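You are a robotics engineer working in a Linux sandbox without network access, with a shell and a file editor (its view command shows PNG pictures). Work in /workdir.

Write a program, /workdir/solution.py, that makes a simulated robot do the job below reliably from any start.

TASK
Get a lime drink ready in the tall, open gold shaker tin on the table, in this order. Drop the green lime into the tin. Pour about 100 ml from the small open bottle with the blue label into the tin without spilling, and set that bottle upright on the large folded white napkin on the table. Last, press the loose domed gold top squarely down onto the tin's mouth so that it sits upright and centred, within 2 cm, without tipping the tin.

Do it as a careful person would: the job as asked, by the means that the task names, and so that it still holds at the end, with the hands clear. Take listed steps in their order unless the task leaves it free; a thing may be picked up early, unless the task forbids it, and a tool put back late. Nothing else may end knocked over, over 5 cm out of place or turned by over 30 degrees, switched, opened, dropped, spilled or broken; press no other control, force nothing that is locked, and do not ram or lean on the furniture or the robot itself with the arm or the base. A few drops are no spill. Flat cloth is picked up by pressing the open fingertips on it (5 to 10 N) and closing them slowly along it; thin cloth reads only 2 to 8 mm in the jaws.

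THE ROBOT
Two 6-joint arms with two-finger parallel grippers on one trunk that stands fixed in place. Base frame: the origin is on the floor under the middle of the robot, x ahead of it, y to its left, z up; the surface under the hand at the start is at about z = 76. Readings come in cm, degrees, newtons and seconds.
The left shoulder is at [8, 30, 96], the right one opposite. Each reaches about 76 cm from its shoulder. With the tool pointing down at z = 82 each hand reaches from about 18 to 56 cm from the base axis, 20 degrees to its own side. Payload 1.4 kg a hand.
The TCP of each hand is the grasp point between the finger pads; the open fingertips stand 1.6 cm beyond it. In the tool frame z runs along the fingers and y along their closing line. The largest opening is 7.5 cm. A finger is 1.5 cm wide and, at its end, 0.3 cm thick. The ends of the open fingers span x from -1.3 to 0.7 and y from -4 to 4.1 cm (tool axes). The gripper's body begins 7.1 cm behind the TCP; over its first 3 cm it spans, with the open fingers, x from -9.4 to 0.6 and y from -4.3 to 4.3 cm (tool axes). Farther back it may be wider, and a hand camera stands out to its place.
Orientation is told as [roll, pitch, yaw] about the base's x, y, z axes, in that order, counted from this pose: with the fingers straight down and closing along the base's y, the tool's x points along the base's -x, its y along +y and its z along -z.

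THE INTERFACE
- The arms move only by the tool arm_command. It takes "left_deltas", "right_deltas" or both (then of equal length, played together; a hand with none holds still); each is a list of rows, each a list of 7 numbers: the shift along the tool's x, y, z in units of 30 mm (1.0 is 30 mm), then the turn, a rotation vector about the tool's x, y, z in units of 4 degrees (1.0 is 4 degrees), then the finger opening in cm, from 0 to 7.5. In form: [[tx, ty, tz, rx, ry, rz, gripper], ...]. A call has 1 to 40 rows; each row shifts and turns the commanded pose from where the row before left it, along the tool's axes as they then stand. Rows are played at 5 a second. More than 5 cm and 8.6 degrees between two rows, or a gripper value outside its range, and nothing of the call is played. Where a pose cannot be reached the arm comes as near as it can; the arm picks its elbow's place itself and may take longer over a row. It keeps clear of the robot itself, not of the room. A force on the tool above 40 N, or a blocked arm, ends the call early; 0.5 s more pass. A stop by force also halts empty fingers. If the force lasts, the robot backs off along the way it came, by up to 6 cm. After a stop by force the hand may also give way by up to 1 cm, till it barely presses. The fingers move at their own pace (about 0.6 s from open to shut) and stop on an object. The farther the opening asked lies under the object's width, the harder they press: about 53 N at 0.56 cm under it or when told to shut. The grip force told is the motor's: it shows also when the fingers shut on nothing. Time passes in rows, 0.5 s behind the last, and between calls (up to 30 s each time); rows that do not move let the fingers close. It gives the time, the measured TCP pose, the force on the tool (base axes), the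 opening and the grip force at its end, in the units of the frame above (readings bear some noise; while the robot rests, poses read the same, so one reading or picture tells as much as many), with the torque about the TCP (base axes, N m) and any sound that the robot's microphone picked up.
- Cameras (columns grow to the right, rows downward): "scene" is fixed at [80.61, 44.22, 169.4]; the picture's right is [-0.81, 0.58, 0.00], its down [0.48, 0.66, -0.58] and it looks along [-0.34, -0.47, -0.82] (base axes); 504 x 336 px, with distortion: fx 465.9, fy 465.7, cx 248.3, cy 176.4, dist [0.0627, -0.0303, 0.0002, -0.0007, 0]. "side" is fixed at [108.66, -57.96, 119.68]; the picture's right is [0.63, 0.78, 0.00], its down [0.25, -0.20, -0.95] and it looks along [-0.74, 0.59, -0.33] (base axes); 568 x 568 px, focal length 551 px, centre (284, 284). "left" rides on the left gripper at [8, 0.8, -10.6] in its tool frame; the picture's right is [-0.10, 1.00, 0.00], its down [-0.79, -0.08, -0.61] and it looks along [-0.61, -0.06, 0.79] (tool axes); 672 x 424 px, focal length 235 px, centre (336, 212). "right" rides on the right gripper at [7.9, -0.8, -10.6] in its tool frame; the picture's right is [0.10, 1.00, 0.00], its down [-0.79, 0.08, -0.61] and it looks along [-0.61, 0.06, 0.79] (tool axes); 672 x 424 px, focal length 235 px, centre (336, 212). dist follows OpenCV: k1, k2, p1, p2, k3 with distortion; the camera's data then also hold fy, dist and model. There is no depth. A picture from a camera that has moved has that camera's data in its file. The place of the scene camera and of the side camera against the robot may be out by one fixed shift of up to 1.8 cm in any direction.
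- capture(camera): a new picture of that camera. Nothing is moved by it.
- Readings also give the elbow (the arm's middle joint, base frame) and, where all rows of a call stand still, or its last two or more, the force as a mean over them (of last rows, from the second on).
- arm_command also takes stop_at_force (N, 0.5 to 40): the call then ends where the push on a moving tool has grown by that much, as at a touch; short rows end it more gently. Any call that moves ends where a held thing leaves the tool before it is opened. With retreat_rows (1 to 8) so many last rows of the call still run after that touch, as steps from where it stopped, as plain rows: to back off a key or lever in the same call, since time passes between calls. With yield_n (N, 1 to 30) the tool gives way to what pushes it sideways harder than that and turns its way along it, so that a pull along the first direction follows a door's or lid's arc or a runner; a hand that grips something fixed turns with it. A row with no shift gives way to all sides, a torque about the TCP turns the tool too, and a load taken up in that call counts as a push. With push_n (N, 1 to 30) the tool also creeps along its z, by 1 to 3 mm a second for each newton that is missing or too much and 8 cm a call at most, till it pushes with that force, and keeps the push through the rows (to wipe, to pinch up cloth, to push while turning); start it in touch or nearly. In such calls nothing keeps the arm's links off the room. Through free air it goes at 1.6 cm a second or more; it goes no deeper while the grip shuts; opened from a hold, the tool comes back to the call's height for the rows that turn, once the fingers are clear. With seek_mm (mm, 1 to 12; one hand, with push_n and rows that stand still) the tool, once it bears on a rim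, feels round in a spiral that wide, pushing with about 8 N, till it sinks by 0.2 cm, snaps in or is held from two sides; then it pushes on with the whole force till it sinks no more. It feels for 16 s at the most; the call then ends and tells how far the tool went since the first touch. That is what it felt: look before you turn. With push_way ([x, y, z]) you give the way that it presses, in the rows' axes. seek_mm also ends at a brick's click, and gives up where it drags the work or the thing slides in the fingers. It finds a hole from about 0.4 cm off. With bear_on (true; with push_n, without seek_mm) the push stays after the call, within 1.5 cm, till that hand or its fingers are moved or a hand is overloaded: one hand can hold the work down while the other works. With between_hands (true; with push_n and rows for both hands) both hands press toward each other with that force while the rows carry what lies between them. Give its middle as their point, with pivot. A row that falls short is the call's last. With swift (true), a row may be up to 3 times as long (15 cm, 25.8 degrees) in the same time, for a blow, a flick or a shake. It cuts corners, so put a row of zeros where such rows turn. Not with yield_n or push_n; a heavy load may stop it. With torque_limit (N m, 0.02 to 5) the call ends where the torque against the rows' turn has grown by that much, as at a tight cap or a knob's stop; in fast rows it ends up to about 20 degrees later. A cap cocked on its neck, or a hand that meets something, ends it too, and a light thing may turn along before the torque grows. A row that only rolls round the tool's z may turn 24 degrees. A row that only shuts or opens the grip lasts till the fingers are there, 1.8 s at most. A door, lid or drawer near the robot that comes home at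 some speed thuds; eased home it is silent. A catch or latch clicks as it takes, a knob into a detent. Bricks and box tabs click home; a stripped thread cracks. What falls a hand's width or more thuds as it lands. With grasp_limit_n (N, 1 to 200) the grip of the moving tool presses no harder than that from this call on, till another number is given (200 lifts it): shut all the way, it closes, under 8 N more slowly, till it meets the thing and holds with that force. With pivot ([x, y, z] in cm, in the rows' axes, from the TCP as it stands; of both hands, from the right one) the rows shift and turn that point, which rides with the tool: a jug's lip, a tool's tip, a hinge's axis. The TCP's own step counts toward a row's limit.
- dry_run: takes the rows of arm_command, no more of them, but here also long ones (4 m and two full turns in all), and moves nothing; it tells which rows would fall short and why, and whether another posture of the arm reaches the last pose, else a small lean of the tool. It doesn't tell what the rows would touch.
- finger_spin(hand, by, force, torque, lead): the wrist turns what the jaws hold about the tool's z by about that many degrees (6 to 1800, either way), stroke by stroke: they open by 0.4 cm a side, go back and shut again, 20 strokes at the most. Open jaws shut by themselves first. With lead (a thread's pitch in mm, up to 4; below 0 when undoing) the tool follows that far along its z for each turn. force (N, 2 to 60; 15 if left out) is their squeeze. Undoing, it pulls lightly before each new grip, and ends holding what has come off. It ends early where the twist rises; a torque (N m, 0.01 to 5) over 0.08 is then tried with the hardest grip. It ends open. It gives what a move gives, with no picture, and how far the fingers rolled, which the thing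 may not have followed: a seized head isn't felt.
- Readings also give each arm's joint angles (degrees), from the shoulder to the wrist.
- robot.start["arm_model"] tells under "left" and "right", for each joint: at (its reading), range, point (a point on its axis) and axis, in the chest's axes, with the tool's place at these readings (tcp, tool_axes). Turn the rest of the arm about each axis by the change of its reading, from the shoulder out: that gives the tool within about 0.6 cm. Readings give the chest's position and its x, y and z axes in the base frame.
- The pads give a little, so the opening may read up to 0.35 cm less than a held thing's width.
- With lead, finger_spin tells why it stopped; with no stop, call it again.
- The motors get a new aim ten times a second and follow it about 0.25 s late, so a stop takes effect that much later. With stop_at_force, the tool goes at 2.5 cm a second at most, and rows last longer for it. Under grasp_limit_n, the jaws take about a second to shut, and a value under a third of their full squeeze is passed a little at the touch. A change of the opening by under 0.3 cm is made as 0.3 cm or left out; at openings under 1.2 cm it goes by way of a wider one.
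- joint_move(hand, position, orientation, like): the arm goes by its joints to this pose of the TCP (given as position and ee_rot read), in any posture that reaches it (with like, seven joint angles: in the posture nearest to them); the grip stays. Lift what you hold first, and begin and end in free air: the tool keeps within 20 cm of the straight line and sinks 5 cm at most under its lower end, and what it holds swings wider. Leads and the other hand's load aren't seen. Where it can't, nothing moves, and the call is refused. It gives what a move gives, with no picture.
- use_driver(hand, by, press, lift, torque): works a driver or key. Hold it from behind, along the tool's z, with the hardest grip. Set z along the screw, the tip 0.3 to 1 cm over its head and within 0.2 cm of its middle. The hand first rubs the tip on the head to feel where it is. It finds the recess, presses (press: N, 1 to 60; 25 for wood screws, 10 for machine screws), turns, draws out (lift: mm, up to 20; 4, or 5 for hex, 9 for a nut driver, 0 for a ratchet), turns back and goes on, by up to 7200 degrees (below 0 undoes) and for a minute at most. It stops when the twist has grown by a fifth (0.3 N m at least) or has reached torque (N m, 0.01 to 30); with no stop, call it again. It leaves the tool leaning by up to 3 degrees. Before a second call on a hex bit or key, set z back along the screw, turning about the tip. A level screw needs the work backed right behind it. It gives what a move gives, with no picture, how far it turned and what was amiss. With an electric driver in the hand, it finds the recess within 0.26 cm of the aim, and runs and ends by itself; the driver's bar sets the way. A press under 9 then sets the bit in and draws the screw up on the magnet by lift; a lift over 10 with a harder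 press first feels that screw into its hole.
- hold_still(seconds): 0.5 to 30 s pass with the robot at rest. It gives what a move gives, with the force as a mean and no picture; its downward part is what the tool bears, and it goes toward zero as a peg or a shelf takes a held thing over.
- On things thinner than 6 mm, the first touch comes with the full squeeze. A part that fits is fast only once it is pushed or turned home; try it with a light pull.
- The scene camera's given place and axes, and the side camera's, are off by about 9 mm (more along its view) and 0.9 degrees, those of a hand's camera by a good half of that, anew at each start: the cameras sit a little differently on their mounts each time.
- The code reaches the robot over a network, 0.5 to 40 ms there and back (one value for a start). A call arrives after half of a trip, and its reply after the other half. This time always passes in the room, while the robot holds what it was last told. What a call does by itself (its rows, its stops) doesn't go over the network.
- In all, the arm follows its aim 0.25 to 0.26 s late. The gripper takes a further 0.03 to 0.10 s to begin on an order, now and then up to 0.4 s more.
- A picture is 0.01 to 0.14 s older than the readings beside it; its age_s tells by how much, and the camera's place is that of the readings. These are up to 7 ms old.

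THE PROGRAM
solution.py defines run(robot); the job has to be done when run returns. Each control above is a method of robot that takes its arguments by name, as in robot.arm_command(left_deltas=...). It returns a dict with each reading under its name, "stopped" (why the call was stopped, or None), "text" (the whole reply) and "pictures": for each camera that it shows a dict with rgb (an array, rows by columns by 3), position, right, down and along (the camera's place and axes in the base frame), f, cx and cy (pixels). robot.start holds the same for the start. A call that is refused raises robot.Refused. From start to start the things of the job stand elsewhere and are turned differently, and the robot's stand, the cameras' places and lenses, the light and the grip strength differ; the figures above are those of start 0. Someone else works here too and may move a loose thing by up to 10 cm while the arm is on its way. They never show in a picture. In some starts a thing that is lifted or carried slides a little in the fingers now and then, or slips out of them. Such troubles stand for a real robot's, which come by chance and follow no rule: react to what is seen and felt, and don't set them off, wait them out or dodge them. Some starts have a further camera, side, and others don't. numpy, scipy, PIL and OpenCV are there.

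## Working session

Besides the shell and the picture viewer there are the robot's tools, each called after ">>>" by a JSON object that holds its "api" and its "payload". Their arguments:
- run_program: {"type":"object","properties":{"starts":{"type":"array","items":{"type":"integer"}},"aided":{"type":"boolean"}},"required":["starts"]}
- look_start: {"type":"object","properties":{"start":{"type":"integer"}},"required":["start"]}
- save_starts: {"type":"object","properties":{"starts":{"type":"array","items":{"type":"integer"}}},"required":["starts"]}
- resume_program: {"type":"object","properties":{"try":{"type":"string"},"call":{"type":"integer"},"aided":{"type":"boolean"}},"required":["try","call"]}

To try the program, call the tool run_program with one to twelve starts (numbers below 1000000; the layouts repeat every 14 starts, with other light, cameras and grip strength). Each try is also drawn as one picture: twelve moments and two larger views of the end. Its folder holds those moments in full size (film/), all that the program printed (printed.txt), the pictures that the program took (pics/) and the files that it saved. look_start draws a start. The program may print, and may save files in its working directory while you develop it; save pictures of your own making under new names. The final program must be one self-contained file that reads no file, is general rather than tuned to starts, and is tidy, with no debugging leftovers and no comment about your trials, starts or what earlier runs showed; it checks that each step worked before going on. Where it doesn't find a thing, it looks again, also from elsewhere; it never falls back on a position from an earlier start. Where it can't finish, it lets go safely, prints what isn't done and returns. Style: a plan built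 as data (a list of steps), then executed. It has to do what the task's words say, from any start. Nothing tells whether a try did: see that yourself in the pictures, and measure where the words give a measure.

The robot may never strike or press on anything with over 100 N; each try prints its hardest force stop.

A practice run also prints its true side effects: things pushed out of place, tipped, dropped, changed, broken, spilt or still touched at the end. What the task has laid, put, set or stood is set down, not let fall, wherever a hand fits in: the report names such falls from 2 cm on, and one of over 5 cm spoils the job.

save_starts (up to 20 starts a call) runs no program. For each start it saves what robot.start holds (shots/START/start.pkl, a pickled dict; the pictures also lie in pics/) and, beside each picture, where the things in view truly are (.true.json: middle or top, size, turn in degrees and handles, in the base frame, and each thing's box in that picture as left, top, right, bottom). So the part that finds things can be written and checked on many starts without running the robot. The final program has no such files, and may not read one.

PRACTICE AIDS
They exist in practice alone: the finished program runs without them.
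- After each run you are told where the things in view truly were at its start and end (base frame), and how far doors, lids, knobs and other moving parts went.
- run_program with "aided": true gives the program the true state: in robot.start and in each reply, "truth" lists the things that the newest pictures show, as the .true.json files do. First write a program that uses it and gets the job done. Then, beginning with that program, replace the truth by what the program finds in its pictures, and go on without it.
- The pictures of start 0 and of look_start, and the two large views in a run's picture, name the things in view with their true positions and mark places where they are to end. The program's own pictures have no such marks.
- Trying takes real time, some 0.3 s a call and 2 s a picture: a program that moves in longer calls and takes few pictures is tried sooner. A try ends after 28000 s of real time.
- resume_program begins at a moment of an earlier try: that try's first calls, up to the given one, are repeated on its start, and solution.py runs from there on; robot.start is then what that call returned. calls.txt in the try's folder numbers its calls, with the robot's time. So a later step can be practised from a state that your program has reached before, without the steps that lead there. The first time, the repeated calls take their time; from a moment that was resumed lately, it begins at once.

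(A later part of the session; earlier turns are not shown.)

>>> {"api": "run_program", "payload": {"starts": [86,87,88,89,90,91,92,93,94,95,96,97], "aided": true}}

```text
start 86: the program ran to its end; ended at 311 s after 208 calls; force stops 0; side effects: none; picture: runs/041_start86/film.png
truly, at the start (base frame, cm): lime middle [48.1, 10.6, 78.3], turned 39.0 degrees; cocktail shaker middle [42.9, -6.3, 83.1], turned -60.0 degrees; soda water bottle middle [35.4, -18.2, 84.1], turned -72.0 degrees; folded napkin middle [63.0, -15.3, 76.3], turned -70.0 degrees; shaker top middle [44.4, 21.7, 80.6], turned -83.0 degrees; dip dish middle [62.0, -41.0, 78.0], turned -90.0 degrees; record brush middle [64.0, 25.0, 77.1], turned -98.0 degrees; coaster middle [64.0, 39.0, 76.3], turned -80.0 degrees; coaster middle [64.0, 51.0, 76.3], turned -90.0 degrees; tumbler middle [63.0, -56.0, 80.6], turned -90.0 degrees; foil capsule middle [76.9, -22.9, 97.9], turned 90.0 degrees; screw cap middle [77.1, -15.3, 90.0], turned 90.0 degrees; wine glass middle [76.0, -51.0, 86.2], turned -90.0 degrees; whisky bottle middle [83.0, 33.5, 94.3], turned -80.0 degrees; screw cap middle [76.2, -22.9, 112.7], turned 90.0 degrees; foil capsule middle [78.4, -15.3, 105.1], turned 90.0 degrees
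truly, at the end (base frame, cm): lime middle [42.9, -6.1, 79.6], turned 12.0 degrees; cocktail shaker middle [42.9, -6.3, 83.1], turned -60.0 degrees; soda water bottle middle [62.7, -15.6, 84.7], turned -121.0 degrees; folded napkin middle [63.0, -15.3, 76.3], turned -70.0 degrees; shaker top middle [42.8, -6.4, 93.8], turned -110.0 degrees; screw cap middle [76.2, -22.9, 112.7], turned 90.0 degrees
truly, parts that move: middle table drawer slides from 0 (shut) to 330 (open) mm: 0 at the start, 0 to 0 on the way, 0 at the end
About 98 of 190 ml have been poured.
The drink is ready.

start 87: the program ran to its end; ended at 321 s after 210 calls; force stops 0; side effects: none; picture: runs/041_start87/film.png
truly, at the start (base frame, cm): lime middle [34.5, -2.9, 78.3], turned -127.0 degrees; cocktail shaker middle [51.3, -0.1, 83.1], turned 19.0 degrees; soda water bottle middle [41.5, -19.2, 84.1], turned -164.0 degrees; folded napkin middle [69.2, -16.1, 76.3], turned 85.0 degrees; shaker top middle [50.4, 22.4, 80.6], turned 180.0 degrees; dip dish middle [62.0, -36.0, 78.0], turned -90.0 degrees; record brush middle [64.0, 30.0, 77.1], turned -98.0 degrees; coaster middle [64.0, 44.0, 76.3], turned -80.0 degrees; tumbler middle [63.0, -51.0, 80.6], turned -90.0 degrees; coaster middle [64.0, 56.0, 76.3], turned -90.0 degrees; left table drawer middle [51.3, 58.7, 63.9], slid to 0.0 (shut 0.0, open 33.0); right table drawer middle [51.3, -58.7, 63.9], slid to 0.0 (shut 0.0, open 33.0); foil capsule middle [76.9, -17.9, 97.9], turned 90.0 degrees; wine glass middle [76.0, -46.0, 86.2], turned -90.0 degrees; middle table drawer middle [51.3, 0.0, 63.9], slid to 0.0 (shut 0.0, open 33.0); screw cap middle [77.1, -10.3, 90.0], turned 90.0 degrees
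truly, at the end (base frame, cm): lime middle [51.4, 0.0, 79.6], turned -125.0 degrees; cocktail shaker middle [51.4, 0.0, 83.1], turned 19.0 degrees; soda water bottle middle [68.9, -16.5, 84.7], turned 148.0 degrees; folded napkin middle [69.2, -16.1, 76.3], turned 85.0 degrees; shaker top middle [51.4, -0.1, 93.8], turned 157.0 degrees
truly, parts that move: left table drawer slides from 0 (shut) to 330 (open) mm: 0 at the start, 0 to 0 on the way, 0 at the end; right table drawer slides from 0 (shut) to 330 (open) mm: 0 at the start, 0 to 0 on the way, 0 at the end; middle table drawer slides from 0 (shut) to 330 (open) mm: 0 at the start, 0 to 0 on the way, 0 at the end
About 105 of 157 ml have been poured.
The drink is ready.

start 88: the program ran to its end; ended at 339 s after 213 calls; force stops 0; side effects: none; picture: runs/041_start88/film.png
truly, at the start (base frame, cm): lime middle [47.3, 15.7, 78.3], turned -131.0 degrees; cocktail shaker middle [48.0, -4.9, 83.1], turned -146.0 degrees; soda water bottle middle [44.0, -20.9, 84.1], turned 54.0 degrees; folded napkin middle [77.0, -18.6, 76.3], turned -161.0 degrees; shaker top middle [60.0, 10.7, 80.6], turned -174.0 degrees; dip dish middle [72.0, -41.0, 78.0], turned -90.0 degrees; record brush middle [74.0, 25.0, 77.1], turned -98.0 degrees; coaster middle [74.0, 39.0, 76.3], turned -80.0 degrees; middle table drawer middle [61.3, -5.0, 63.9], slid to 0.0 (shut 0.0, open 33.0); coaster middle [74.0, 51.0, 76.3], turned -90.0 degrees; tumbler middle [73.0, -56.0, 80.6], turned -90.0 degrees
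truly, at the end (base frame, cm): lime middle [45.8, -13.4, 79.7], turned 146.0 degrees; cocktail shaker middle [45.9, -13.4, 83.1], turned -148.0 degrees; soda water bottle middle [73.1, -19.2, 84.7], turned -7.0 degrees; folded napkin middle [77.0, -18.6, 76.3], turned -161.0 degrees; shaker top middle [45.9, -13.5, 93.8], turned 145.0 degrees
truly, parts that move: middle table drawer slides from 0 (shut) to 330 (open) mm: 0 at the start, 0 to 0 on the way, 0 at the end; left table drawer slides from 0 (shut) to 330 (open) mm: 0 at the start, 0 to 0 on the way, 0 at the end; right table drawer slides from 0 (shut) to 330 (open) mm: 0 at the start, 0 to 0 on the way, 0 at the end
Could not yet drop the lime into the tin: the tin is no longer where it was.
About 101 of 187 ml have been poured.
The drink is ready.

start 89: the program ran to its end; ended at 327 s after 208 calls; force stops 0; side effects: none; picture: runs/041_start89/film.png
truly, at the start (base frame, cm): lime middle [41.1, -1.5, 78.3], turned 95.0 degrees; cocktail shaker middle [59.3, 4.1, 83.1], turned -19.0 degrees; soda water bottle middle [52.2, -25.5, 84.1], turned 156.0 degrees; folded napkin middle [72.8, -14.3, 76.3], turned 109.0 degrees; shaker top middle [49.4, 23.8, 80.6], turned -28.0 degrees; dip dish middle [72.0, -36.0, 78.0], turned -90.0 degrees; record brush middle [74.0, 30.0, 77.1], turned -98.0 degrees; coaster middle [74.0, 44.0, 76.3], turned -80.0 degrees; tumbler middle [73.0, -51.0, 80.6], turned -90.0 degrees; coaster middle [74.0, 56.0, 76.3], turned -90.0 degrees
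truly, at the end (base frame, cm): lime middle [59.2, 4.2, 79.6], turned 45.0 degrees; cocktail shaker middle [59.3, 4.1, 83.1], turned -19.0 degrees; soda water bottle middle [73.0, -14.2, 84.7], turned 148.0 degrees; folded napkin middle [72.8, -14.3, 76.3], turned 109.0 degrees; shaker top middle [59.3, 4.0, 93.8], turned -41.0 degrees
truly, parts that move: middle table drawer slides from 0 (shut) to 330 (open) mm: 0 at the start, 0 to 0 on the way, 0 at the end; right table drawer slides from 0 (shut) to 330 (open) mm: 0 at the start, 0 to 0 on the way, 0 at the end; left table drawer slides from 0 (shut) to 330 (open) mm: 0 at the start, 0 to 0 on the way, 0 at the end
About 103 of 184 ml have been poured.
The drink is ready.

start 90: the program ran to its end; ended at 341 s after 212 calls; force stops 0; side effects: none; picture: runs/041_start90/film.png
truly, at the start (base frame, cm): lime middle [43.6, 9.6, 78.3], turned 62.0 degrees; cocktail shaker middle [45.1, -11.6, 83.1], turned 1.0 degrees; soda water bottle middle [55.7, -10.6, 84.1], turned -56.0 degrees; folded napkin middle [76.6, -17.2, 76.3], turned 11.0 degrees; shaker top middle [56.3, 19.4, 80.6], turned 120.0 degrees; dip dish middle [72.0, -41.0, 78.0], turned -90.0 degrees; record brush middle [74.0, 25.0, 77.1], turned -98.0 degrees; coaster middle [74.0, 39.0, 76.3], turned -80.0 degrees; tumbler middle [73.0, -56.0, 80.6], turned -90.0 degrees
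truly, at the end (base frame, cm): lime middle [45.2, -11.6, 79.6], turned -14.0 degrees; cocktail shaker middle [45.1, -11.6, 83.1], turned 1.0 degrees; soda water bottle middle [75.6, -17.6, 84.7], turned -132.0 degrees; folded napkin middle [76.6, -17.2, 76.3], turned 11.0 degrees; shaker top middle [45.2, -11.7, 93.8], turned 110.0 degrees
truly, parts that move: middle table drawer slides from 0 (shut) to 330 (open) mm: 0 at the start, 0 to 0 on the way, 0 at the end; left table drawer slides from 0 (shut) to 330 (open) mm: 0 at the start, 0 to 0 on the way, 0 at the end
About 98 of 170 ml have been poured.
Could not yet press the top onto the tin: the top is no longer where it was.
The drink is ready.

start 91: the program ran to its end; ended at 328 s after 214 calls; force stops 0; side effects: none; picture: runs/041_start91/film.png
truly, at the start (base frame, cm): lime middle [50.9, 13.1, 78.3], turned -98.0 degrees; cocktail shaker middle [44.9, 0.5, 83.1], turned -84.0 degrees; soda water bottle middle [51.2, -24.8, 84.1], turned 70.0 degrees; folded napkin middle [70.4, -10.9, 76.3], turned 62.0 degrees; shaker top middle [65.3, 8.6, 80.6], turned -88.0 degrees; dip dish middle [67.0, -36.0, 78.0], turned -90.0 degrees; record brush middle [69.0, 30.0, 77.1], turned -98.0 degrees; coaster middle [69.0, 44.0, 76.3], turned -80.0 degrees; tumbler middle [68.0, -51.0, 80.6], turned -90.0 degrees; coaster middle [69.0, 56.0, 76.3], turned -90.0 degrees; foil capsule middle [81.9, -17.9, 97.9], turned 90.0 degrees; wine glass middle [81.0, -46.0, 86.2], turned -90.0 degrees
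truly, at the end (base frame, cm): lime middle [44.9, 0.4, 79.6], turned -100.0 degrees; cocktail shaker middle [44.9, 0.5, 83.1], turned -84.0 degrees; soda water bottle middle [69.6, -11.1, 84.7], turned 80.0 degrees; folded napkin middle [70.4, -10.9, 76.3], turned 62.0 degrees; shaker top middle [44.8, 0.4, 93.8], turned -106.0 degrees
truly, parts that move: middle table drawer slides from 0 (shut) to 330 (open) mm: 0 at the start, 0 to 0 on the way, 0 at the end
About 102 of 203 ml have been poured.
The drink is ready.

start 92: the program ran to its end; ended at 312 s after 206 calls; force stops 0; side effects: none; picture: runs/041_start92/film.png
truly, at the start (base frame, cm): lime middle [42.8, 4.9, 78.3], turned 28.0 degrees; cocktail shaker middle [52.0, 5.0, 83.1], turned -90.0 degrees; soda water bottle middle [42.1, -16.6, 84.1], turned 48.0 degrees; folded napkin middle [70.5, -3.1, 76.3], turned -164.0 degrees; shaker top middle [53.4, 26.3, 80.6], turned -127.0 degrees; dip dish middle [67.0, -31.0, 78.0], turned -90.0 degrees; record brush middle [69.0, 35.0, 77.1], turned -98.0 degrees; tumbler middle [68.0, -46.0, 80.6], turned -90.0 degrees; coaster middle [69.0, 49.0, 76.3], turned -80.0 degrees; wine glass middle [81.0, -41.0, 86.2], turned -90.0 degrees; coaster middle [69.0, 61.0, 76.3], turned -90.0 degrees
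truly, at the end (base frame, cm): lime middle [52.3, 4.9, 78.9], turned -5.0 degrees; cocktail shaker middle [52.3, 5.0, 83.1], turned -90.0 degrees; soda water bottle middle [69.4, -3.6, 84.7], turned 8.0 degrees; folded napkin middle [70.5, -3.1, 76.3], turned -164.0 degrees; shaker top middle [52.3, 4.9, 93.8], turned -158.0 degrees
truly, parts that move: middle table drawer slides from 0 (shut) to 330 (open) mm: 0 at the start, 0 to 0 on the way, 0 at the end
About 93 of 152 ml have been poured.
The drink is ready.

start 93: the program ran to its end; ended at 340 s after 216 calls; force stops 0; side effects: none; picture: runs/041_start93/film.png
truly, at the start (base frame, cm): lime middle [48.7, 18.7, 78.3], turned -115.0 degrees; cocktail shaker middle [54.8, -2.7, 83.1], turned 158.0 degrees; soda water bottle middle [44.9, -18.0, 84.1], turned -142.0 degrees; folded napkin middle [74.2, -13.9, 76.3], turned 125.0 degrees; shaker top middle [62.0, 14.1, 80.6], turned 2.0 degrees; dip dish middle [72.0, -36.0, 78.0], turned -90.0 degrees; record brush middle [74.0, 30.0, 77.1], turned -98.0 degrees; coaster middle [74.0, 44.0, 76.3], turned -80.0 degrees; tumbler middle [73.0, -51.0, 80.6], turned -90.0 degrees
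truly, at the end (base frame, cm): lime middle [54.7, -2.8, 78.9], turned -37.0 degrees; cocktail shaker middle [54.8, -2.8, 83.1], turned 157.0 degrees; soda water bottle middle [74.0, -13.8, 84.7], turned -150.0 degrees; folded napkin middle [74.2, -13.9, 76.3], turned 125.0 degrees; shaker top middle [54.8, -2.9, 93.8], turned -20.0 degrees
truly, parts that move: middle table drawer slides from 0 (shut) to 330 (open) mm: 0 at the start, 0 to 0 on the way, 0 at the end; left table drawer slides from 0 (shut) to 330 (open) mm: 0 at the start, 0 to 0 on the way, 0 at the end
About 104 of 203 ml have been poured.
The drink is ready.

start 94: the program ran to its end; ended at 330 s after 212 calls; force stops 0; side effects: none; picture: runs/041_start94/film.png
truly, at the start (base frame, cm): lime middle [42.8, 10.6, 78.3], turned 100.0 degrees; cocktail shaker middle [46.1, -9.0, 83.1], turned 79.0 degrees; soda water bottle middle [46.1, -24.6, 84.1], turned 159.0 degrees; folded napkin middle [68.6, -16.6, 76.3], turned -133.0 degrees; shaker top middle [57.7, 7.8, 80.6], turned -123.0 degrees; record brush middle [69.0, 25.0, 77.1], turned -98.0 degrees; coaster middle [69.0, 39.0, 76.3], turned -80.0 degrees; coaster middle [69.0, 51.0, 76.3], turned -90.0 degrees; dip dish middle [67.0, -41.0, 78.0], turned -90.0 degrees; middle table drawer middle [56.3, -5.0, 63.9], slid to 0.0 (shut 0.0, open 33.0)
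truly, at the end (base frame, cm): lime middle [46.2, -9.1, 79.3], turned 140.0 degrees; cocktail shaker middle [46.2, -9.1, 83.1], turned 80.0 degrees; soda water bottle middle [67.4, -16.9, 84.7], turned 164.0 degrees; folded napkin middle [68.6, -16.6, 76.3], turned -133.0 degrees; shaker top middle [46.2, -9.2, 93.8], turned -141.0 degrees
truly, parts that move: middle table drawer slides from 0 (shut) to 330 (open) mm: 0 at the start, 0 to 0 on the way, 0 at the end
About 96 of 181 ml have been poured.
The drink is ready.

start 95: the program ran to its end; ended at 313 s after 210 calls; force stops 0; side effects: none; picture: runs/041_start95/film.png
truly, at the start (base frame, cm): lime middle [41.0, 21.6, 78.3], turned 139.0 degrees; cocktail shaker middle [45.5, 0.6, 83.1], turned -18.0 degrees; soda water bottle middle [39.6, -24.8, 84.1], turned -121.0 degrees; folded napkin middle [63.7, -8.5, 76.3], turned -147.0 degrees; shaker top middle [62.9, 10.5, 80.6], turned -78.0 degrees; record brush middle [69.0, 30.0, 77.1], turned -98.0 degrees; coaster middle [69.0, 44.0, 76.3], turned -80.0 degrees; dip dish middle [67.0, -36.0, 78.0], turned -90.0 degrees; coaster middle [69.0, 56.0, 76.3], turned -90.0 degrees; middle table drawer middle [56.3, 0.0, 63.9], slid to 0.0 (shut 0.0, open 33.0); tumbler middle [68.0, -51.0, 80.6], turned -90.0 degrees
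truly, at the end (base frame, cm): lime middle [46.3, 6.0, 79.6], turned 169.0 degrees; cocktail shaker middle [46.3, 5.8, 83.1], turned -20.0 degrees; soda water bottle middle [63.0, -8.6, 84.7], turned -144.0 degrees; folded napkin middle [63.7, -8.5, 76.3], turned -147.0 degrees; shaker top middle [46.4, 5.8, 93.8], turned -70.0 degrees
truly, parts that move: middle table drawer slides from 0 (shut) to 330 (open) mm: 0 at the start, 0 to 0 on the way, 0 at the end
About 100 of 189 ml have been poured.
The drink is ready.

start 96: the program ran to its end; ended at 408 s after 261 calls; force stops 0; side effects: none; picture: runs/041_start96/film.png
truly, at the start (base frame, cm): lime middle [47.6, 23.5, 78.3], turned 35.0 degrees; cocktail shaker middle [63.9, -0.4, 83.1], turned -165.0 degrees; soda water bottle middle [49.5, -4.2, 84.1], turned 161.0 degrees; folded napkin middle [69.0, -20.0, 76.3], turned -90.0 degrees; shaker top middle [66.0, 14.2, 80.6], turned 142.0 degrees; dip dish middle [72.0, -36.0, 78.0], turned -90.0 degrees; record brush middle [74.0, 30.0, 77.1], turned -98.0 degrees; coaster middle [74.0, 44.0, 76.3], turned -80.0 degrees; tumbler middle [73.0, -51.0, 80.6], turned -90.0 degrees; coaster middle [74.0, 56.0, 76.3], turned -90.0 degrees
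truly, at the end (base frame, cm): lime middle [63.9, -0.4, 79.5], turned -26.0 degrees; cocktail shaker middle [63.9, -0.4, 83.1], turned -166.0 degrees; soda water bottle middle [69.4, -19.9, 84.7], turned 144.0 degrees; folded napkin middle [69.0, -20.0, 76.3], turned -90.0 degrees; shaker top middle [64.0, -0.4, 93.8], turned 133.0 degrees
truly, parts that move: middle table drawer slides from 0 (shut) to 330 (open) mm: 0 at the start, 0 to 0 on the way, 0 at the end; left table drawer slides from 0 (shut) to 330 (open) mm: 0 at the start, 0 to 0 on the way, 0 at the end; right table drawer slides from 0 (shut) to 330 (open) mm: 0 at the start, 0 to 0 on the way, 0 at the end
Could not yet pour 100 ml into the tin: stopped in row 10 (right hand): the held thing left the tool; the commanded pose is now the measured one.
About 98 of 159 ml have been poured.
The drink is ready.

start 97: the program ran to its end; ended at 331 s after 212 calls; force stops 0; side effects: none; picture: runs/041_start97/film.png
truly, at the start (base frame, cm): lime middle [46.3, 1.1, 78.3], turned -50.0 degrees; cocktail shaker middle [54.8, -16.9, 83.1], turned -38.0 degrees; soda water bottle middle [54.6, -33.0, 84.1], turned 8.0 degrees; folded napkin middle [78.1, -19.0, 76.3], turned 83.0 degrees; shaker top middle [51.1, 18.5, 80.6], turned 154.0 degrees; dip dish middle [72.0, -41.0, 78.0], turned -90.0 degrees; record brush middle [74.0, 25.0, 77.1], turned -98.0 degrees; coaster middle [74.0, 39.0, 76.3], turned -80.0 degrees; tumbler middle [73.0, -56.0, 80.6], turned -90.0 degrees
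truly, at the end (base frame, cm): lime middle [54.7, -17.0, 79.3], turned -50.0 degrees; cocktail shaker middle [54.8, -17.0, 83.1], turned -38.0 degrees; soda water bottle middle [77.0, -19.5, 84.7], turned 35.0 degrees; folded napkin middle [78.1, -19.0, 76.3], turned 83.0 degrees; shaker top middle [54.8, -17.0, 93.8], turned 120.0 degrees
truly, parts that move: middle table drawer slides from 0 (shut) to 330 (open) mm: 0 at the start, 0 to 0 on the way, 0 at the end; right table drawer slides from 0 (shut) to 330 (open) mm: 0 at the start, 0 to 0 on the way, 0 at the end; left table drawer slides from 0 (shut) to 330 (open) mm: 0 at the start, 0 to 0 on the way, 0 at the end
About 95 of 168 ml have been poured.
The drink is ready.
```

```bash
cd /workdir && cat tools/g.sh; grep -v "^   lower\|  tilt" runs/041_start96/say.txt | cut -c1-220 | grep -n -i -A14 "gripped bottle" | head -70; grep -h "^.*TILT" runs/041_start*/say.txt | cut -c1-260
```

```text
#!/bin/bash
# g.sh PREFIX [pattern]
P=${2:-"TROUBLE|LEVEL|TILT|  tilt|REST|SEATED|gripped|grasp|stance|moved|dropped|let go|top pressed|top loose|top over|lower|!!|LAG"}
for d in /workdir/runs/$1*; do echo "== $d"; grep -E "$P" $d/say.txt | sed -E 's/np\.float64//g; s/([0-9]\.[0-9]{2})[0-9]+/\1/g' | cut -c1-170; done
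56:[131.2] gripped bottle 5.22 off centre [-0.01 -0.03  0.04] square 0.01
57-[131.2] !! ['stopped in row 10 (right hand): the held thing left the tool; the commanded pose is now the measured one']
58-[133.6] TROUBLE pour 100 ml into the tin stopped in row 10 (right hand): the held thing left the tool; the commanded pose is now the measured one
59-[136.0] let go bottle [51.04 -3.42 86.89] 3.5 ([48.7, -4.1, 84.1], 0, [76.0, 92.2])
60-[143.8] look 41 l tin[ 0.1  0.2 -0. ] top[0.  0.2 0.1] | nap 0.30/0.62
61-[143.8] look 42 r tin[ 0.1  0.2 -0. ] nap[ 0.9  0.1 -0.1] | bot 0.60/0.70 bot 0.59/0.70 bot 0.59/0.69
62-[147.6] look 43 l tin[ 0.1  0.2 -0. ] top[0.  0.2 0.1] | nap 0.30/0.65
63-[152.7] look 44 r tin[ 0.1  0.2 -0. ] nap[ 0.6  0.1 -0.1] | top 0.15/0.24 bot 0.52/0.52 bot 0.52/0.52 bot 0.53/0.53
64-[157.8]     found bottle [46.8 -2.  76. ] 0.66
65-[157.8] look 45 l tin[ 0.1  0.2 -0. ] top[0.  0.2 0.1] nap[ 0.5  0.1 -0.1] bot[ 0.1 -0.   0. ] | 
66-[164.0] look 46 r top[0.  0.2 0.1] nap[ 0.4  0.1 -0.1] bot[-0.   0.1  0. ] | tin 0.36/0.75 tin 0.36/0.75 tin 0.37/0.77 tin 0.09/0.18 tin 0.16/0.34
67-[164.0] grasp bottle right 31 20 [-0.85 -0.52  0.12]
68-[170.4] look 47 r tin[ 0.1  0.2 -0. ] nap[ 0.4  0.1 -0.1] bot[-0.   0.1  0. ] | top 0.27/0.61 top 0.23/0.57 top 0.22/0.52 top 0.29/0.65 top 0.12/0.29 bot 0.71/0.71 bot 0.70/0.70
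69-[170.4] look 48 l tin[ 0.1  0.2 -0. ] top[0.  0.2 0.1] | nap 0.25/0.33 nap 0.30/0.64
70-[173.4] look 49 r tin[ 0.1  0.1 -0. ] nap[ 0.4  0.1 -0.1] bot[-0.1  0.   0. ] | top 0.29/0.65 top 0.22/0.55 top 0.20/0.53 top 0.20/0.48 top 0.13/0.35 bot 0.73/0.73 bot 0.73/0.73
--
78:[187.0] gripped bottle 5.19 off centre [-0.02 -0.04 -0.08] square 0.09
79-[189.9] look 57 r tin[ 0.1  0.1 -0. ] | nap 0.29/0.59 nap 0.29/0.43 nap 0.05/0.14
80-[193.7] look 58 l tin[ 0.1  0.1 -0. ] top[0.  0.2 0.1] nap[ 0.3  0.  -0.1] | 
81-[197.3] stance Stance(azimuth=np.float64(27.125959245323877), course=np.float64(-62.87404075467612), height=7) 27.125959245323877
82-[202.4] look 59 r tin[ 0.1  0.1 -0. ] | top 0.19/0.56
83-[202.4] look 60 l tin[ 0.1  0.1 -0. ] top[0.  0.2 0.1] | nap 0.20/0.74 nap 0.20/0.74
84-[209.2] look 61 r tin[ 0.1  0.1 -0. ] top[0.  0.1 0.1] | 
85-[209.2] look 62 l tin[ 0.1  0.1 -0. ] top[0.  0.1 0.1] | nap 0.32/0.60
86-[242.2] TILT 91.25020233449088 91.19539822489244 99.50659273648571 ([60.0, 7.8, 98.7], 90, [94.8, 102.5])
87-[250.9] look 63 r tin[ 0.1  0.1 -0. ] | top 0.21/0.65
88-[253.9] look 64 r  | 
89-[253.9] REST 99.50659273648571 98.05538990384449 0.6535981519950324
90-[261.8] look 65 r tin[ 0.1  0.1 -0. ] | nap 0.24/0.53
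91-[261.8] look 66 l tin[ 0.1  0.1 -0. ] top[0.  0.1 0.1] | nap 0.24/0.83 nap 0.24/0.77 nap 0.24/0.77
92-[266.2] look 67 l tin[ 0.1  0.1 -0. ] nap[ 0.3 -0.  -0.1] | 
[163.4] TILT 88.02584205203569 87.86403850282387 98.40660721068858 ([52.2, -7.3, 97.7], 87, [93.5, 101.9])
[175.8] TILT 91.47294705971686 91.65638462917889 101.6658802250685 ([47.4, 8.6, 99.1], 91, [95.1, 103.1])
[192.8] TILT 88.30469244971238 88.43741876421082 101.3045905916667 ([54.6, -16.0, 97.4], 88, [93.8, 101.1])
[181.0] TILT 88.69187194161943 88.66742725653734 99.76603794944722 ([55.9, 12.5, 97.6], 89, [93.6, 101.6])
[186.4] TILT 90.15488616514756 89.93140702328712 97.88399270581128 ([50.5, -4.5, 97.5], 90, [93.7, 101.4])
[177.3] TILT 86.70768776557694 86.98452569053042 102.75304803767062 ([42.1, 9.5, 97.3], 87, [93.2, 101.4])
[167.7] TILT 92.04030784382537 91.71144610090909 97.05604576492783 ([58.8, -1.1, 99.1], 91, [95.9, 102.3])
[194.0] TILT 86.70768776557694 86.79025504503383 100.8224208242162 ([51.6, 6.2, 97.3], 86, [93.3, 101.3])
[184.4] TILT 88.99167955106442 88.72167934859614 97.3734812893881 ([49.6, -0.4, 98.3], 88, [94.4, 102.2])
[168.4] TILT 88.11725164834039 88.03113100854928 99.15555543500608 ([53.3, 0.4, 98.3], 87, [94.7, 102.0])
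[242.2] TILT 91.25020233449088 91.19539822489244 99.50659273648571 ([60.0, 7.8, 98.7], 90, [94.8, 102.5])
[172.6] TILT 90.37110840323751 90.03793534562018 96.85435155711868 ([58.5, -8.8, 97.5], 90, [94.3, 100.8])
```

View /workdir/runs/041_start96/film.png

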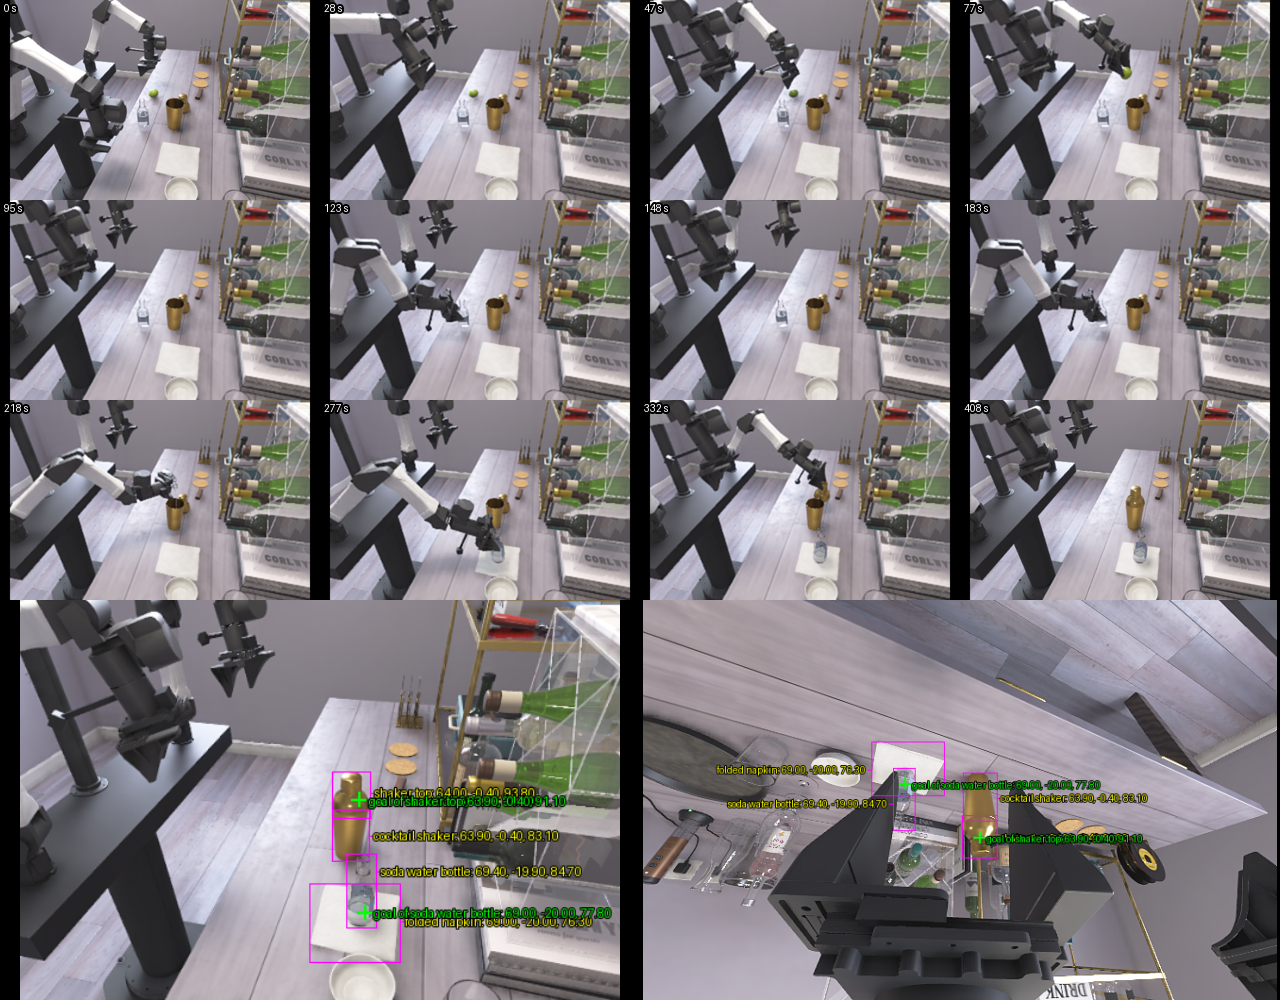

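>>> {"api": "run_program", "payload": {"starts": [98,99,100,101,102,103,104,105,106,107,108,109], "aided": true}}

```text
start 98: the program ran to its end; ended at 352 s after 222 calls; force stops 0; side effects: none; picture: runs/042_start98/film.png
truly, at the start (base frame, cm): lime middle [51.0, 6.4, 78.3], turned 76.0 degrees; cocktail shaker middle [62.5, 4.5, 83.1], turned 108.0 degrees; soda water bottle middle [48.7, -12.5, 84.1], turned 171.0 degrees; folded napkin middle [64.0, -15.0, 76.3], turned -90.0 degrees; shaker top middle [44.0, 29.8, 80.6], turned -12.0 degrees; dip dish middle [67.0, -31.0, 78.0], turned -90.0 degrees; record brush middle [69.0, 35.0, 77.1], turned -98.0 degrees; tumbler middle [68.0, -46.0, 80.6], turned -90.0 degrees; coaster middle [69.0, 49.0, 76.3], turned -80.0 degrees; wine glass middle [81.0, -41.0, 86.2], turned -90.0 degrees; coaster middle [69.0, 61.0, 76.3], turned -90.0 degrees
truly, at the end (base frame, cm): lime middle [62.6, 4.7, 79.7], turned 22.0 degrees; cocktail shaker middle [62.7, 4.5, 83.1], turned 108.0 degrees; soda water bottle middle [63.1, -15.2, 84.7], turned 158.0 degrees; folded napkin middle [64.0, -15.0, 76.3], turned -90.0 degrees; shaker top middle [62.7, 4.4, 93.8], turned -38.0 degrees
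truly, parts that move: middle table drawer slides from 0 (shut) to 330 (open) mm: 0 at the start, 0 to 0 on the way, 0 at the end
About 103 of 149 ml have been poured.
The drink is ready.

start 99: the program ran to its end; ended at 333 s after 209 calls; force stops 0; side effects: none; picture: runs/042_start99/film.png
truly, at the start (base frame, cm): lime middle [34.3, 17.2, 78.3], turned -102.0 degrees; cocktail shaker middle [43.4, -4.8, 83.1], turned 151.0 degrees; soda water bottle middle [32.1, -24.5, 84.1], turned 22.0 degrees; folded napkin middle [65.0, -7.2, 76.3], turned 102.0 degrees; shaker top middle [48.9, 22.8, 80.6], turned -60.0 degrees; dip dish middle [62.0, -36.0, 78.0], turned -90.0 degrees; record brush middle [64.0, 30.0, 77.1], turned -98.0 degrees; coaster middle [64.0, 44.0, 76.3], turned -80.0 degrees; tumbler middle [63.0, -51.0, 80.6], turned -90.0 degrees; coaster middle [64.0, 56.0, 76.3], turned -90.0 degrees; right table drawer middle [51.3, -58.7, 63.9], slid to 0.0 (shut 0.0, open 33.0); wine glass middle [76.0, -46.0, 86.2], turned -90.0 degrees; foil capsule middle [76.9, -17.9, 97.9], turned 90.0 degrees; middle table drawer middle [51.3, 0.0, 63.9], slid to 0.0 (shut 0.0, open 33.0); screw cap middle [77.1, -10.3, 90.0], turned 90.0 degrees; whisky bottle middle [83.5, 26.5, 91.1], turned -102.0 degrees
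truly, at the end (base frame, cm): lime middle [43.4, -4.9, 79.2], turned -46.0 degrees; cocktail shaker middle [43.4, -4.8, 83.1], turned 151.0 degrees; soda water bottle middle [64.5, -7.5, 84.7], turned -12.0 degrees; folded napkin middle [65.0, -7.2, 76.3], turned 102.0 degrees; shaker top middle [43.4, -4.9, 93.8], turned -89.0 degrees; screw cap middle [76.2, -17.9, 112.7], turned 90.0 degrees
truly, parts that move: right table drawer slides from 0 (shut) to 330 (open) mm: 0 at the start, 0 to 0 on the way, 0 at the end; middle table drawer slides from 0 (shut) to 330 (open) mm: 0 at the start, 0 to 0 on the way, 0 at the end
About 105 of 186 ml have been poured.
The drink is ready.

start 100: the program ran to its end; ended at 332 s after 220 calls; force stops 0; side effects: none; picture: runs/042_start100/film.png
truly, at the start (base frame, cm): lime middle [48.1, 10.6, 78.3], turned 39.0 degrees; cocktail shaker middle [42.9, -6.3, 83.1], turned -60.0 degrees; soda water bottle middle [35.4, -18.2, 84.1], turned -72.0 degrees; folded napkin middle [63.0, -15.3, 76.3], turned -70.0 degrees; shaker top middle [44.4, 21.7, 80.6], turned -83.0 degrees; dip dish middle [62.0, -41.0, 78.0], turned -90.0 degrees; record brush middle [64.0, 25.0, 77.1], turned -98.0 degrees; coaster middle [64.0, 39.0, 76.3], turned -80.0 degrees; coaster middle [64.0, 51.0, 76.3], turned -90.0 degrees; tumbler middle [63.0, -56.0, 80.6], turned -90.0 degrees; foil capsule middle [76.9, -22.9, 97.9], turned 90.0 degrees; screw cap middle [77.1, -15.3, 90.0], turned 90.0 degrees; wine glass middle [76.0, -51.0, 86.2], turned -90.0 degrees; whisky bottle middle [83.0, 33.5, 94.3], turned -80.0 degrees; screw cap middle [76.2, -7.6, 97.5], turned 90.0 degrees; screw cap middle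 [76.2, -22.9, 112.7], turned 90.0 degrees
truly, at the end (base frame, cm): lime middle [42.9, -6.0, 79.6], turned -7.0 degrees; cocktail shaker middle [42.9, -6.3, 83.1], turned -60.0 degrees; soda water bottle middle [62.4, -15.6, 84.7], turned -119.0 degrees; folded napkin middle [63.0, -15.3, 76.3], turned -70.0 degrees; shaker top middle [42.8, -6.4, 93.8], turned -111.0 degrees; screw cap middle [76.2, -22.9, 112.7], turned 90.0 degrees
truly, parts that move: middle table drawer slides from 0 (shut) to 330 (open) mm: 0 at the start, 0 to 0 on the way, 0 at the end
About 98 of 149 ml have been poured.
The drink is ready.

start 101: the program ran to its end; ended at 418 s after 259 calls; force stops 0; side effects: none; picture: runs/042_start101/film.png
truly, at the start (base frame, cm): lime middle [34.5, -2.9, 78.3], turned -127.0 degrees; cocktail shaker middle [51.3, -0.1, 83.1], turned 19.0 degrees; soda water bottle middle [41.5, -19.2, 84.1], turned -164.0 degrees; folded napkin middle [69.2, -16.1, 76.3], turned 85.0 degrees; shaker top middle [50.4, 22.4, 80.6], turned 180.0 degrees; dip dish middle [62.0, -36.0, 78.0], turned -90.0 degrees; record brush middle [64.0, 30.0, 77.1], turned -98.0 degrees; coaster middle [64.0, 44.0, 76.3], turned -80.0 degrees; tumbler middle [63.0, -51.0, 80.6], turned -90.0 degrees; coaster middle [64.0, 56.0, 76.3], turned -90.0 degrees; right table drawer middle [51.3, -58.7, 63.9], slid to 0.0 (shut 0.0, open 33.0); wine glass middle [76.0, -46.0, 86.2], turned -90.0 degrees; left table drawer middle [51.3, 58.7, 63.9], slid to 0.0 (shut 0.0, open 33.0); foil capsule middle [76.9, -17.9, 97.9], turned 90.0 degrees; middle table drawer middle [51.3, 0.0, 63.9], slid to 0.0 (shut 0.0, open 33.0); screw cap middle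 [77.1, -10.3, 90.0], turned 90.0 degrees
truly, at the end (base frame, cm): lime middle [51.5, -0.1, 79.7], turned -125.0 degrees; cocktail shaker middle [51.5, 0.0, 83.1], turned 19.0 degrees; soda water bottle middle [68.5, -16.3, 84.7], turned 152.0 degrees; folded napkin middle [69.2, -16.1, 76.3], turned 85.0 degrees; shaker top middle [51.4, 0.0, 93.8], turned -167.0 degrees; screw cap middle [76.2, -17.9, 112.7], turned 90.0 degrees
truly, parts that move: right table drawer slides from 0 (shut) to 330 (open) mm: 0 at the start, 0 to 0 on the way, 0 at the end; left table drawer slides from 0 (shut) to 330 (open) mm: 0 at the start, 0 to 0 on the way, 0 at the end; middle table drawer slides from 0 (shut) to 330 (open) mm: 0 at the start, 0 to 0 on the way, 0 at the end
About 105 of 173 ml have been poured.
Could not yet press the top onto the tin: stopped in row 9 (left hand): the held thing left the tool; the commanded pose is now the measured one.
Could not yet press the top onto the tin: the top is no longer where it was.
The drink is ready.

start 102: the program ran to its end; ended at 333 s after 213 calls; force stops 0; side effects: none; picture: runs/042_start102/film.png
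truly, at the start (base frame, cm): lime middle [47.3, 15.7, 78.3], turned -131.0 degrees; cocktail shaker middle [48.0, -4.9, 83.1], turned -146.0 degrees; soda water bottle middle [44.0, -20.9, 84.1], turned 54.0 degrees; folded napkin middle [77.0, -18.6, 76.3], turned -161.0 degrees; shaker top middle [60.0, 10.7, 80.6], turned -174.0 degrees; dip dish middle [72.0, -41.0, 78.0], turned -90.0 degrees; record brush middle [74.0, 25.0, 77.1], turned -98.0 degrees; coaster middle [74.0, 39.0, 76.3], turned -80.0 degrees; middle table drawer middle [61.3, -5.0, 63.9], slid to 0.0 (shut 0.0, open 33.0); coaster middle [74.0, 51.0, 76.3], turned -90.0 degrees; tumbler middle [73.0, -56.0, 80.6], turned -90.0 degrees
truly, at the end (base frame, cm): lime middle [53.6, -13.0, 79.1], turned 148.0 degrees; cocktail shaker middle [53.5, -13.1, 83.1], turned -145.0 degrees; soda water bottle middle [75.7, -18.7, 84.7], turned 50.0 degrees; folded napkin middle [77.0, -18.6, 76.3], turned -160.0 degrees; shaker top middle [53.5, -13.1, 93.8], turned 162.0 degrees
truly, parts that move: middle table drawer slides from 0 (shut) to 330 (open) mm: 0 at the start, 0 to 0 on the way, 0 at the end; left table drawer slides from 0 (shut) to 330 (open) mm: 0 at the start, 0 to 0 on the way, 0 at the end
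About 93 of 152 ml have been poured.
The drink is ready.

start 103: the program ran to its end; ended at 340 s after 212 calls; force stops 0; side effects: none; picture: runs/042_start103/film.png
truly, at the start (base frame, cm): lime middle [41.1, -1.5, 78.3], turned 95.0 degrees; cocktail shaker middle [59.3, 4.1, 83.1], turned -19.0 degrees; soda water bottle middle [52.2, -25.5, 84.1], turned 156.0 degrees; folded napkin middle [72.8, -14.3, 76.3], turned 109.0 degrees; shaker top middle [49.4, 23.8, 80.6], turned -28.0 degrees; dip dish middle [72.0, -36.0, 78.0], turned -90.0 degrees; record brush middle [74.0, 30.0, 77.1], turned -98.0 degrees; coaster middle [74.0, 44.0, 76.3], turned -80.0 degrees; tumbler middle [73.0, -51.0, 80.6], turned -90.0 degrees
truly, at the end (base frame, cm): lime middle [54.9, -0.6, 79.7], turned 43.0 degrees; cocktail shaker middle [54.9, -0.7, 83.1], turned -18.0 degrees; soda water bottle middle [72.1, -14.5, 84.7], turned 178.0 degrees; folded napkin middle [72.8, -14.3, 76.3], turned 109.0 degrees; shaker top middle [54.9, -0.7, 93.8], turned -50.0 degrees
truly, parts that move: middle table drawer slides from 0 (shut) to 330 (open) mm: 0 at the start, 0 to 0 on the way, 0 at the end; right table drawer slides from 0 (shut) to 330 (open) mm: 0 at the start, 0 to 0 on the way, 0 at the end; left table drawer slides from 0 (shut) to 330 (open) mm: 0 at the start, 0 to 0 on the way, 0 at the end
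About 107 of 165 ml have been poured.
The drink is ready.

start 104: the program ran to its end; ended at 361 s after 219 calls; force stops 0; side effects: none; picture: runs/042_start104/film.png
truly, at the start (base frame, cm): lime middle [43.6, 9.6, 78.3], turned 62.0 degrees; cocktail shaker middle [45.1, -11.6, 83.1], turned 1.0 degrees; soda water bottle middle [55.7, -10.6, 84.1], turned -56.0 degrees; folded napkin middle [76.6, -17.2, 76.3], turned 11.0 degrees; shaker top middle [56.3, 19.4, 80.6], turned 120.0 degrees; dip dish middle [72.0, -41.0, 78.0], turned -90.0 degrees; record brush middle [74.0, 25.0, 77.1], turned -98.0 degrees; coaster middle [74.0, 39.0, 76.3], turned -80.0 degrees; coaster middle [74.0, 51.0, 76.3], turned -90.0 degrees; tumbler middle [73.0, -56.0, 80.6], turned -90.0 degrees
truly, at the end (base frame, cm): lime middle [45.2, -11.6, 79.6], turned -36.0 degrees; cocktail shaker middle [45.1, -11.6, 83.1], turned 1.0 degrees; soda water bottle middle [75.6, -17.5, 84.7], turned -132.0 degrees; folded napkin middle [76.6, -17.2, 76.3], turned 11.0 degrees; shaker top middle [45.1, -11.7, 93.8], turned 50.0 degrees
truly, parts that move: middle table drawer slides from 0 (shut) to 330 (open) mm: 0 at the start, 0 to 0 on the way, 0 at the end; left table drawer slides from 0 (shut) to 330 (open) mm: 0 at the start, 0 to 0 on the way, 0 at the end
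About 104 of 158 ml have been poured.
The drink is ready.

start 105: the program ran to its end; ended at 320 s after 206 calls; force stops 0; side effects: none; picture: runs/042_start105/film.png
truly, at the start (base frame, cm): lime middle [50.9, 13.1, 78.3], turned -98.0 degrees; cocktail shaker middle [44.9, 0.5, 83.1], turned -84.0 degrees; soda water bottle middle [51.2, -24.8, 84.1], turned 70.0 degrees; folded napkin middle [70.4, -10.9, 76.3], turned 62.0 degrees; shaker top middle [65.3, 8.6, 80.6], turned -88.0 degrees; dip dish middle [67.0, -36.0, 78.0], turned -90.0 degrees; record brush middle [69.0, 30.0, 77.1], turned -98.0 degrees; coaster middle [69.0, 44.0, 76.3], turned -80.0 degrees; tumbler middle [68.0, -51.0, 80.6], turned -90.0 degrees; coaster middle [69.0, 56.0, 76.3], turned -90.0 degrees; wine glass middle [81.0, -46.0, 86.2], turned -90.0 degrees; foil capsule middle [81.9, -17.9, 97.9], turned 90.0 degrees
truly, at the end (base frame, cm): lime middle [44.6, 0.5, 79.9], turned -97.0 degrees; cocktail shaker middle [44.9, 0.5, 83.1], turned -85.0 degrees; soda water bottle middle [69.6, -11.1, 84.7], turned 82.0 degrees; folded napkin middle [70.4, -10.9, 76.3], turned 62.0 degrees; shaker top middle [44.9, 0.4, 93.8], turned -106.0 degrees
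truly, parts that move: middle table drawer slides from 0 (shut) to 330 (open) mm: 0 at the start, 0 to 0 on the way, 0 at the end
About 111 of 205 ml have been poured.
The drink is ready.

start 106: the program ran to its end; ended at 327 s after 213 calls; force stops 0; side effects: none; picture: runs/042_start106/film.png
truly, at the start (base frame, cm): lime middle [42.8, 4.9, 78.3], turned 28.0 degrees; cocktail shaker middle [52.0, 5.0, 83.1], turned -90.0 degrees; soda water bottle middle [42.1, -16.6, 84.1], turned 48.0 degrees; folded napkin middle [70.5, -3.1, 76.3], turned -164.0 degrees; shaker top middle [53.4, 26.3, 80.6], turned -127.0 degrees; dip dish middle [67.0, -31.0, 78.0], turned -90.0 degrees; record brush middle [69.0, 35.0, 77.1], turned -98.0 degrees; tumbler middle [68.0, -46.0, 80.6], turned -90.0 degrees; coaster middle [69.0, 49.0, 76.3], turned -80.0 degrees; wine glass middle [81.0, -41.0, 86.2], turned -90.0 degrees; coaster middle [69.0, 61.0, 76.3], turned -90.0 degrees
truly, at the end (base frame, cm): lime middle [52.2, 5.4, 79.7], turned -12.0 degrees; cocktail shaker middle [52.1, 5.0, 83.1], turned -90.0 degrees; soda water bottle middle [69.5, -3.5, 84.7], turned 42.0 degrees; folded napkin middle [70.5, -3.1, 76.3], turned -164.0 degrees; shaker top middle [52.1, 4.9, 93.8], turned -150.0 degrees
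truly, parts that move: middle table drawer slides from 0 (shut) to 330 (open) mm: 0 at the start, 0 to 0 on the way, 0 at the end
About 104 of 209 ml have been poured.
The drink is ready.

start 107: the program ran to its end; ended at 433 s after 265 calls; force stops 0; side effects: none; picture: runs/042_start107/film.png
truly, at the start (base frame, cm): lime middle [48.7, 18.7, 78.3], turned -115.0 degrees; cocktail shaker middle [54.8, -2.7, 83.1], turned 158.0 degrees; soda water bottle middle [44.9, -18.0, 84.1], turned -142.0 degrees; folded napkin middle [74.2, -13.9, 76.3], turned 125.0 degrees; shaker top middle [62.0, 14.1, 80.6], turned 2.0 degrees; dip dish middle [72.0, -36.0, 78.0], turned -90.0 degrees; record brush middle [74.0, 30.0, 77.1], turned -98.0 degrees; coaster middle [74.0, 44.0, 76.3], turned -80.0 degrees; tumbler middle [73.0, -51.0, 80.6], turned -90.0 degrees; coaster middle [74.0, 56.0, 76.3], turned -90.0 degrees
truly, at the end (base frame, cm): lime middle [54.8, -3.0, 79.0], turned -36.0 degrees; cocktail shaker middle [54.8, -2.9, 83.1], turned 158.0 degrees; soda water bottle middle [73.2, -13.9, 84.7], turned -149.0 degrees; folded napkin middle [74.2, -13.9, 76.3], turned 125.0 degrees; shaker top middle [54.9, -2.9, 93.8], turned -35.0 degrees
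truly, parts that move: middle table drawer slides from 0 (shut) to 330 (open) mm: 0 at the start, 0 to 0 on the way, 0 at the end; left table drawer slides from 0 (shut) to 330 (open) mm: 0 at the start, 0 to 0 on the way, 0 at the end
About 97 of 161 ml have been poured.
Could not yet press the top onto the tin: stopped in row 10 (left hand): the held thing left the tool; the commanded pose is now the measured one.
Could not yet press the top onto the tin: the top is no longer where it was.
The drink is ready.

start 108: the program ran to its end; ended at 337 s after 210 calls; force stops 0; side effects: none; picture: runs/042_start108/film.png
truly, at the start (base frame, cm): lime middle [42.8, 10.6, 78.3], turned 100.0 degrees; cocktail shaker middle [46.1, -9.0, 83.1], turned 79.0 degrees; soda water bottle middle [46.1, -24.6, 84.1], turned 159.0 degrees; folded napkin middle [68.6, -16.6, 76.3], turned -133.0 degrees; shaker top middle [57.7, 7.8, 80.6], turned -123.0 degrees; record brush middle [69.0, 25.0, 77.1], turned -98.0 degrees; coaster middle [69.0, 39.0, 76.3], turned -80.0 degrees; coaster middle [69.0, 51.0, 76.3], turned -90.0 degrees; dip dish middle [67.0, -41.0, 78.0], turned -90.0 degrees; middle table drawer middle [56.3, -5.0, 63.9], slid to 0.0 (shut 0.0, open 33.0)
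truly, at the end (base frame, cm): lime middle [46.1, -9.1, 79.6], turned 156.0 degrees; cocktail shaker middle [46.1, -9.0, 83.1], turned 79.0 degrees; soda water bottle middle [67.4, -16.9, 84.7], turned 167.0 degrees; folded napkin middle [68.6, -16.6, 76.3], turned -133.0 degrees; shaker top middle [46.2, -9.1, 93.8], turned -143.0 degrees
truly, parts that move: middle table drawer slides from 0 (shut) to 330 (open) mm: 0 at the start, 0 to 0 on the way, 0 at the end
About 96 of 164 ml have been poured.
The drink is ready.

start 109: the program ran to its end; ended at 307 s after 205 calls; force stops 0; side effects: none; picture: runs/042_start109/film.png
truly, at the start (base frame, cm): lime middle [41.0, 21.6, 78.3], turned 139.0 degrees; cocktail shaker middle [45.5, 0.6, 83.1], turned -18.0 degrees; soda water bottle middle [39.6, -24.8, 84.1], turned -121.0 degrees; folded napkin middle [63.7, -8.5, 76.3], turned -147.0 degrees; shaker top middle [62.9, 10.5, 80.6], turned -78.0 degrees; record brush middle [69.0, 30.0, 77.1], turned -98.0 degrees; coaster middle [69.0, 44.0, 76.3], turned -80.0 degrees; dip dish middle [67.0, -36.0, 78.0], turned -90.0 degrees; coaster middle [69.0, 56.0, 76.3], turned -90.0 degrees; left table drawer middle [56.3, 58.7, 63.9], slid to 0.0 (shut 0.0, open 33.0); middle table drawer middle [56.3, 0.0, 63.9], slid to 0.0 (shut 0.0, open 33.0); tumbler middle [68.0, -51.0, 80.6], turned -90.0 degrees
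truly, at the end (base frame, cm): lime middle [45.7, 0.6, 79.0], turned 145.0 degrees; cocktail shaker middle [45.6, 0.5, 83.1], turned -18.0 degrees; soda water bottle middle [62.9, -8.9, 84.7], turned -144.0 degrees; folded napkin middle [63.7, -8.5, 76.3], turned -147.0 degrees; shaker top middle [45.6, 0.4, 93.8], turned -91.0 degrees
truly, parts that move: left table drawer slides from 0 (shut) to 330 (open) mm: 0 at the start, 0 to 0 on the way, 0 at the end; middle table drawer slides from 0 (shut) to 330 (open) mm: 0 at the start, 0 to 0 on the way, 0 at the end
About 99 of 171 ml have been poured.
The drink is ready.
```

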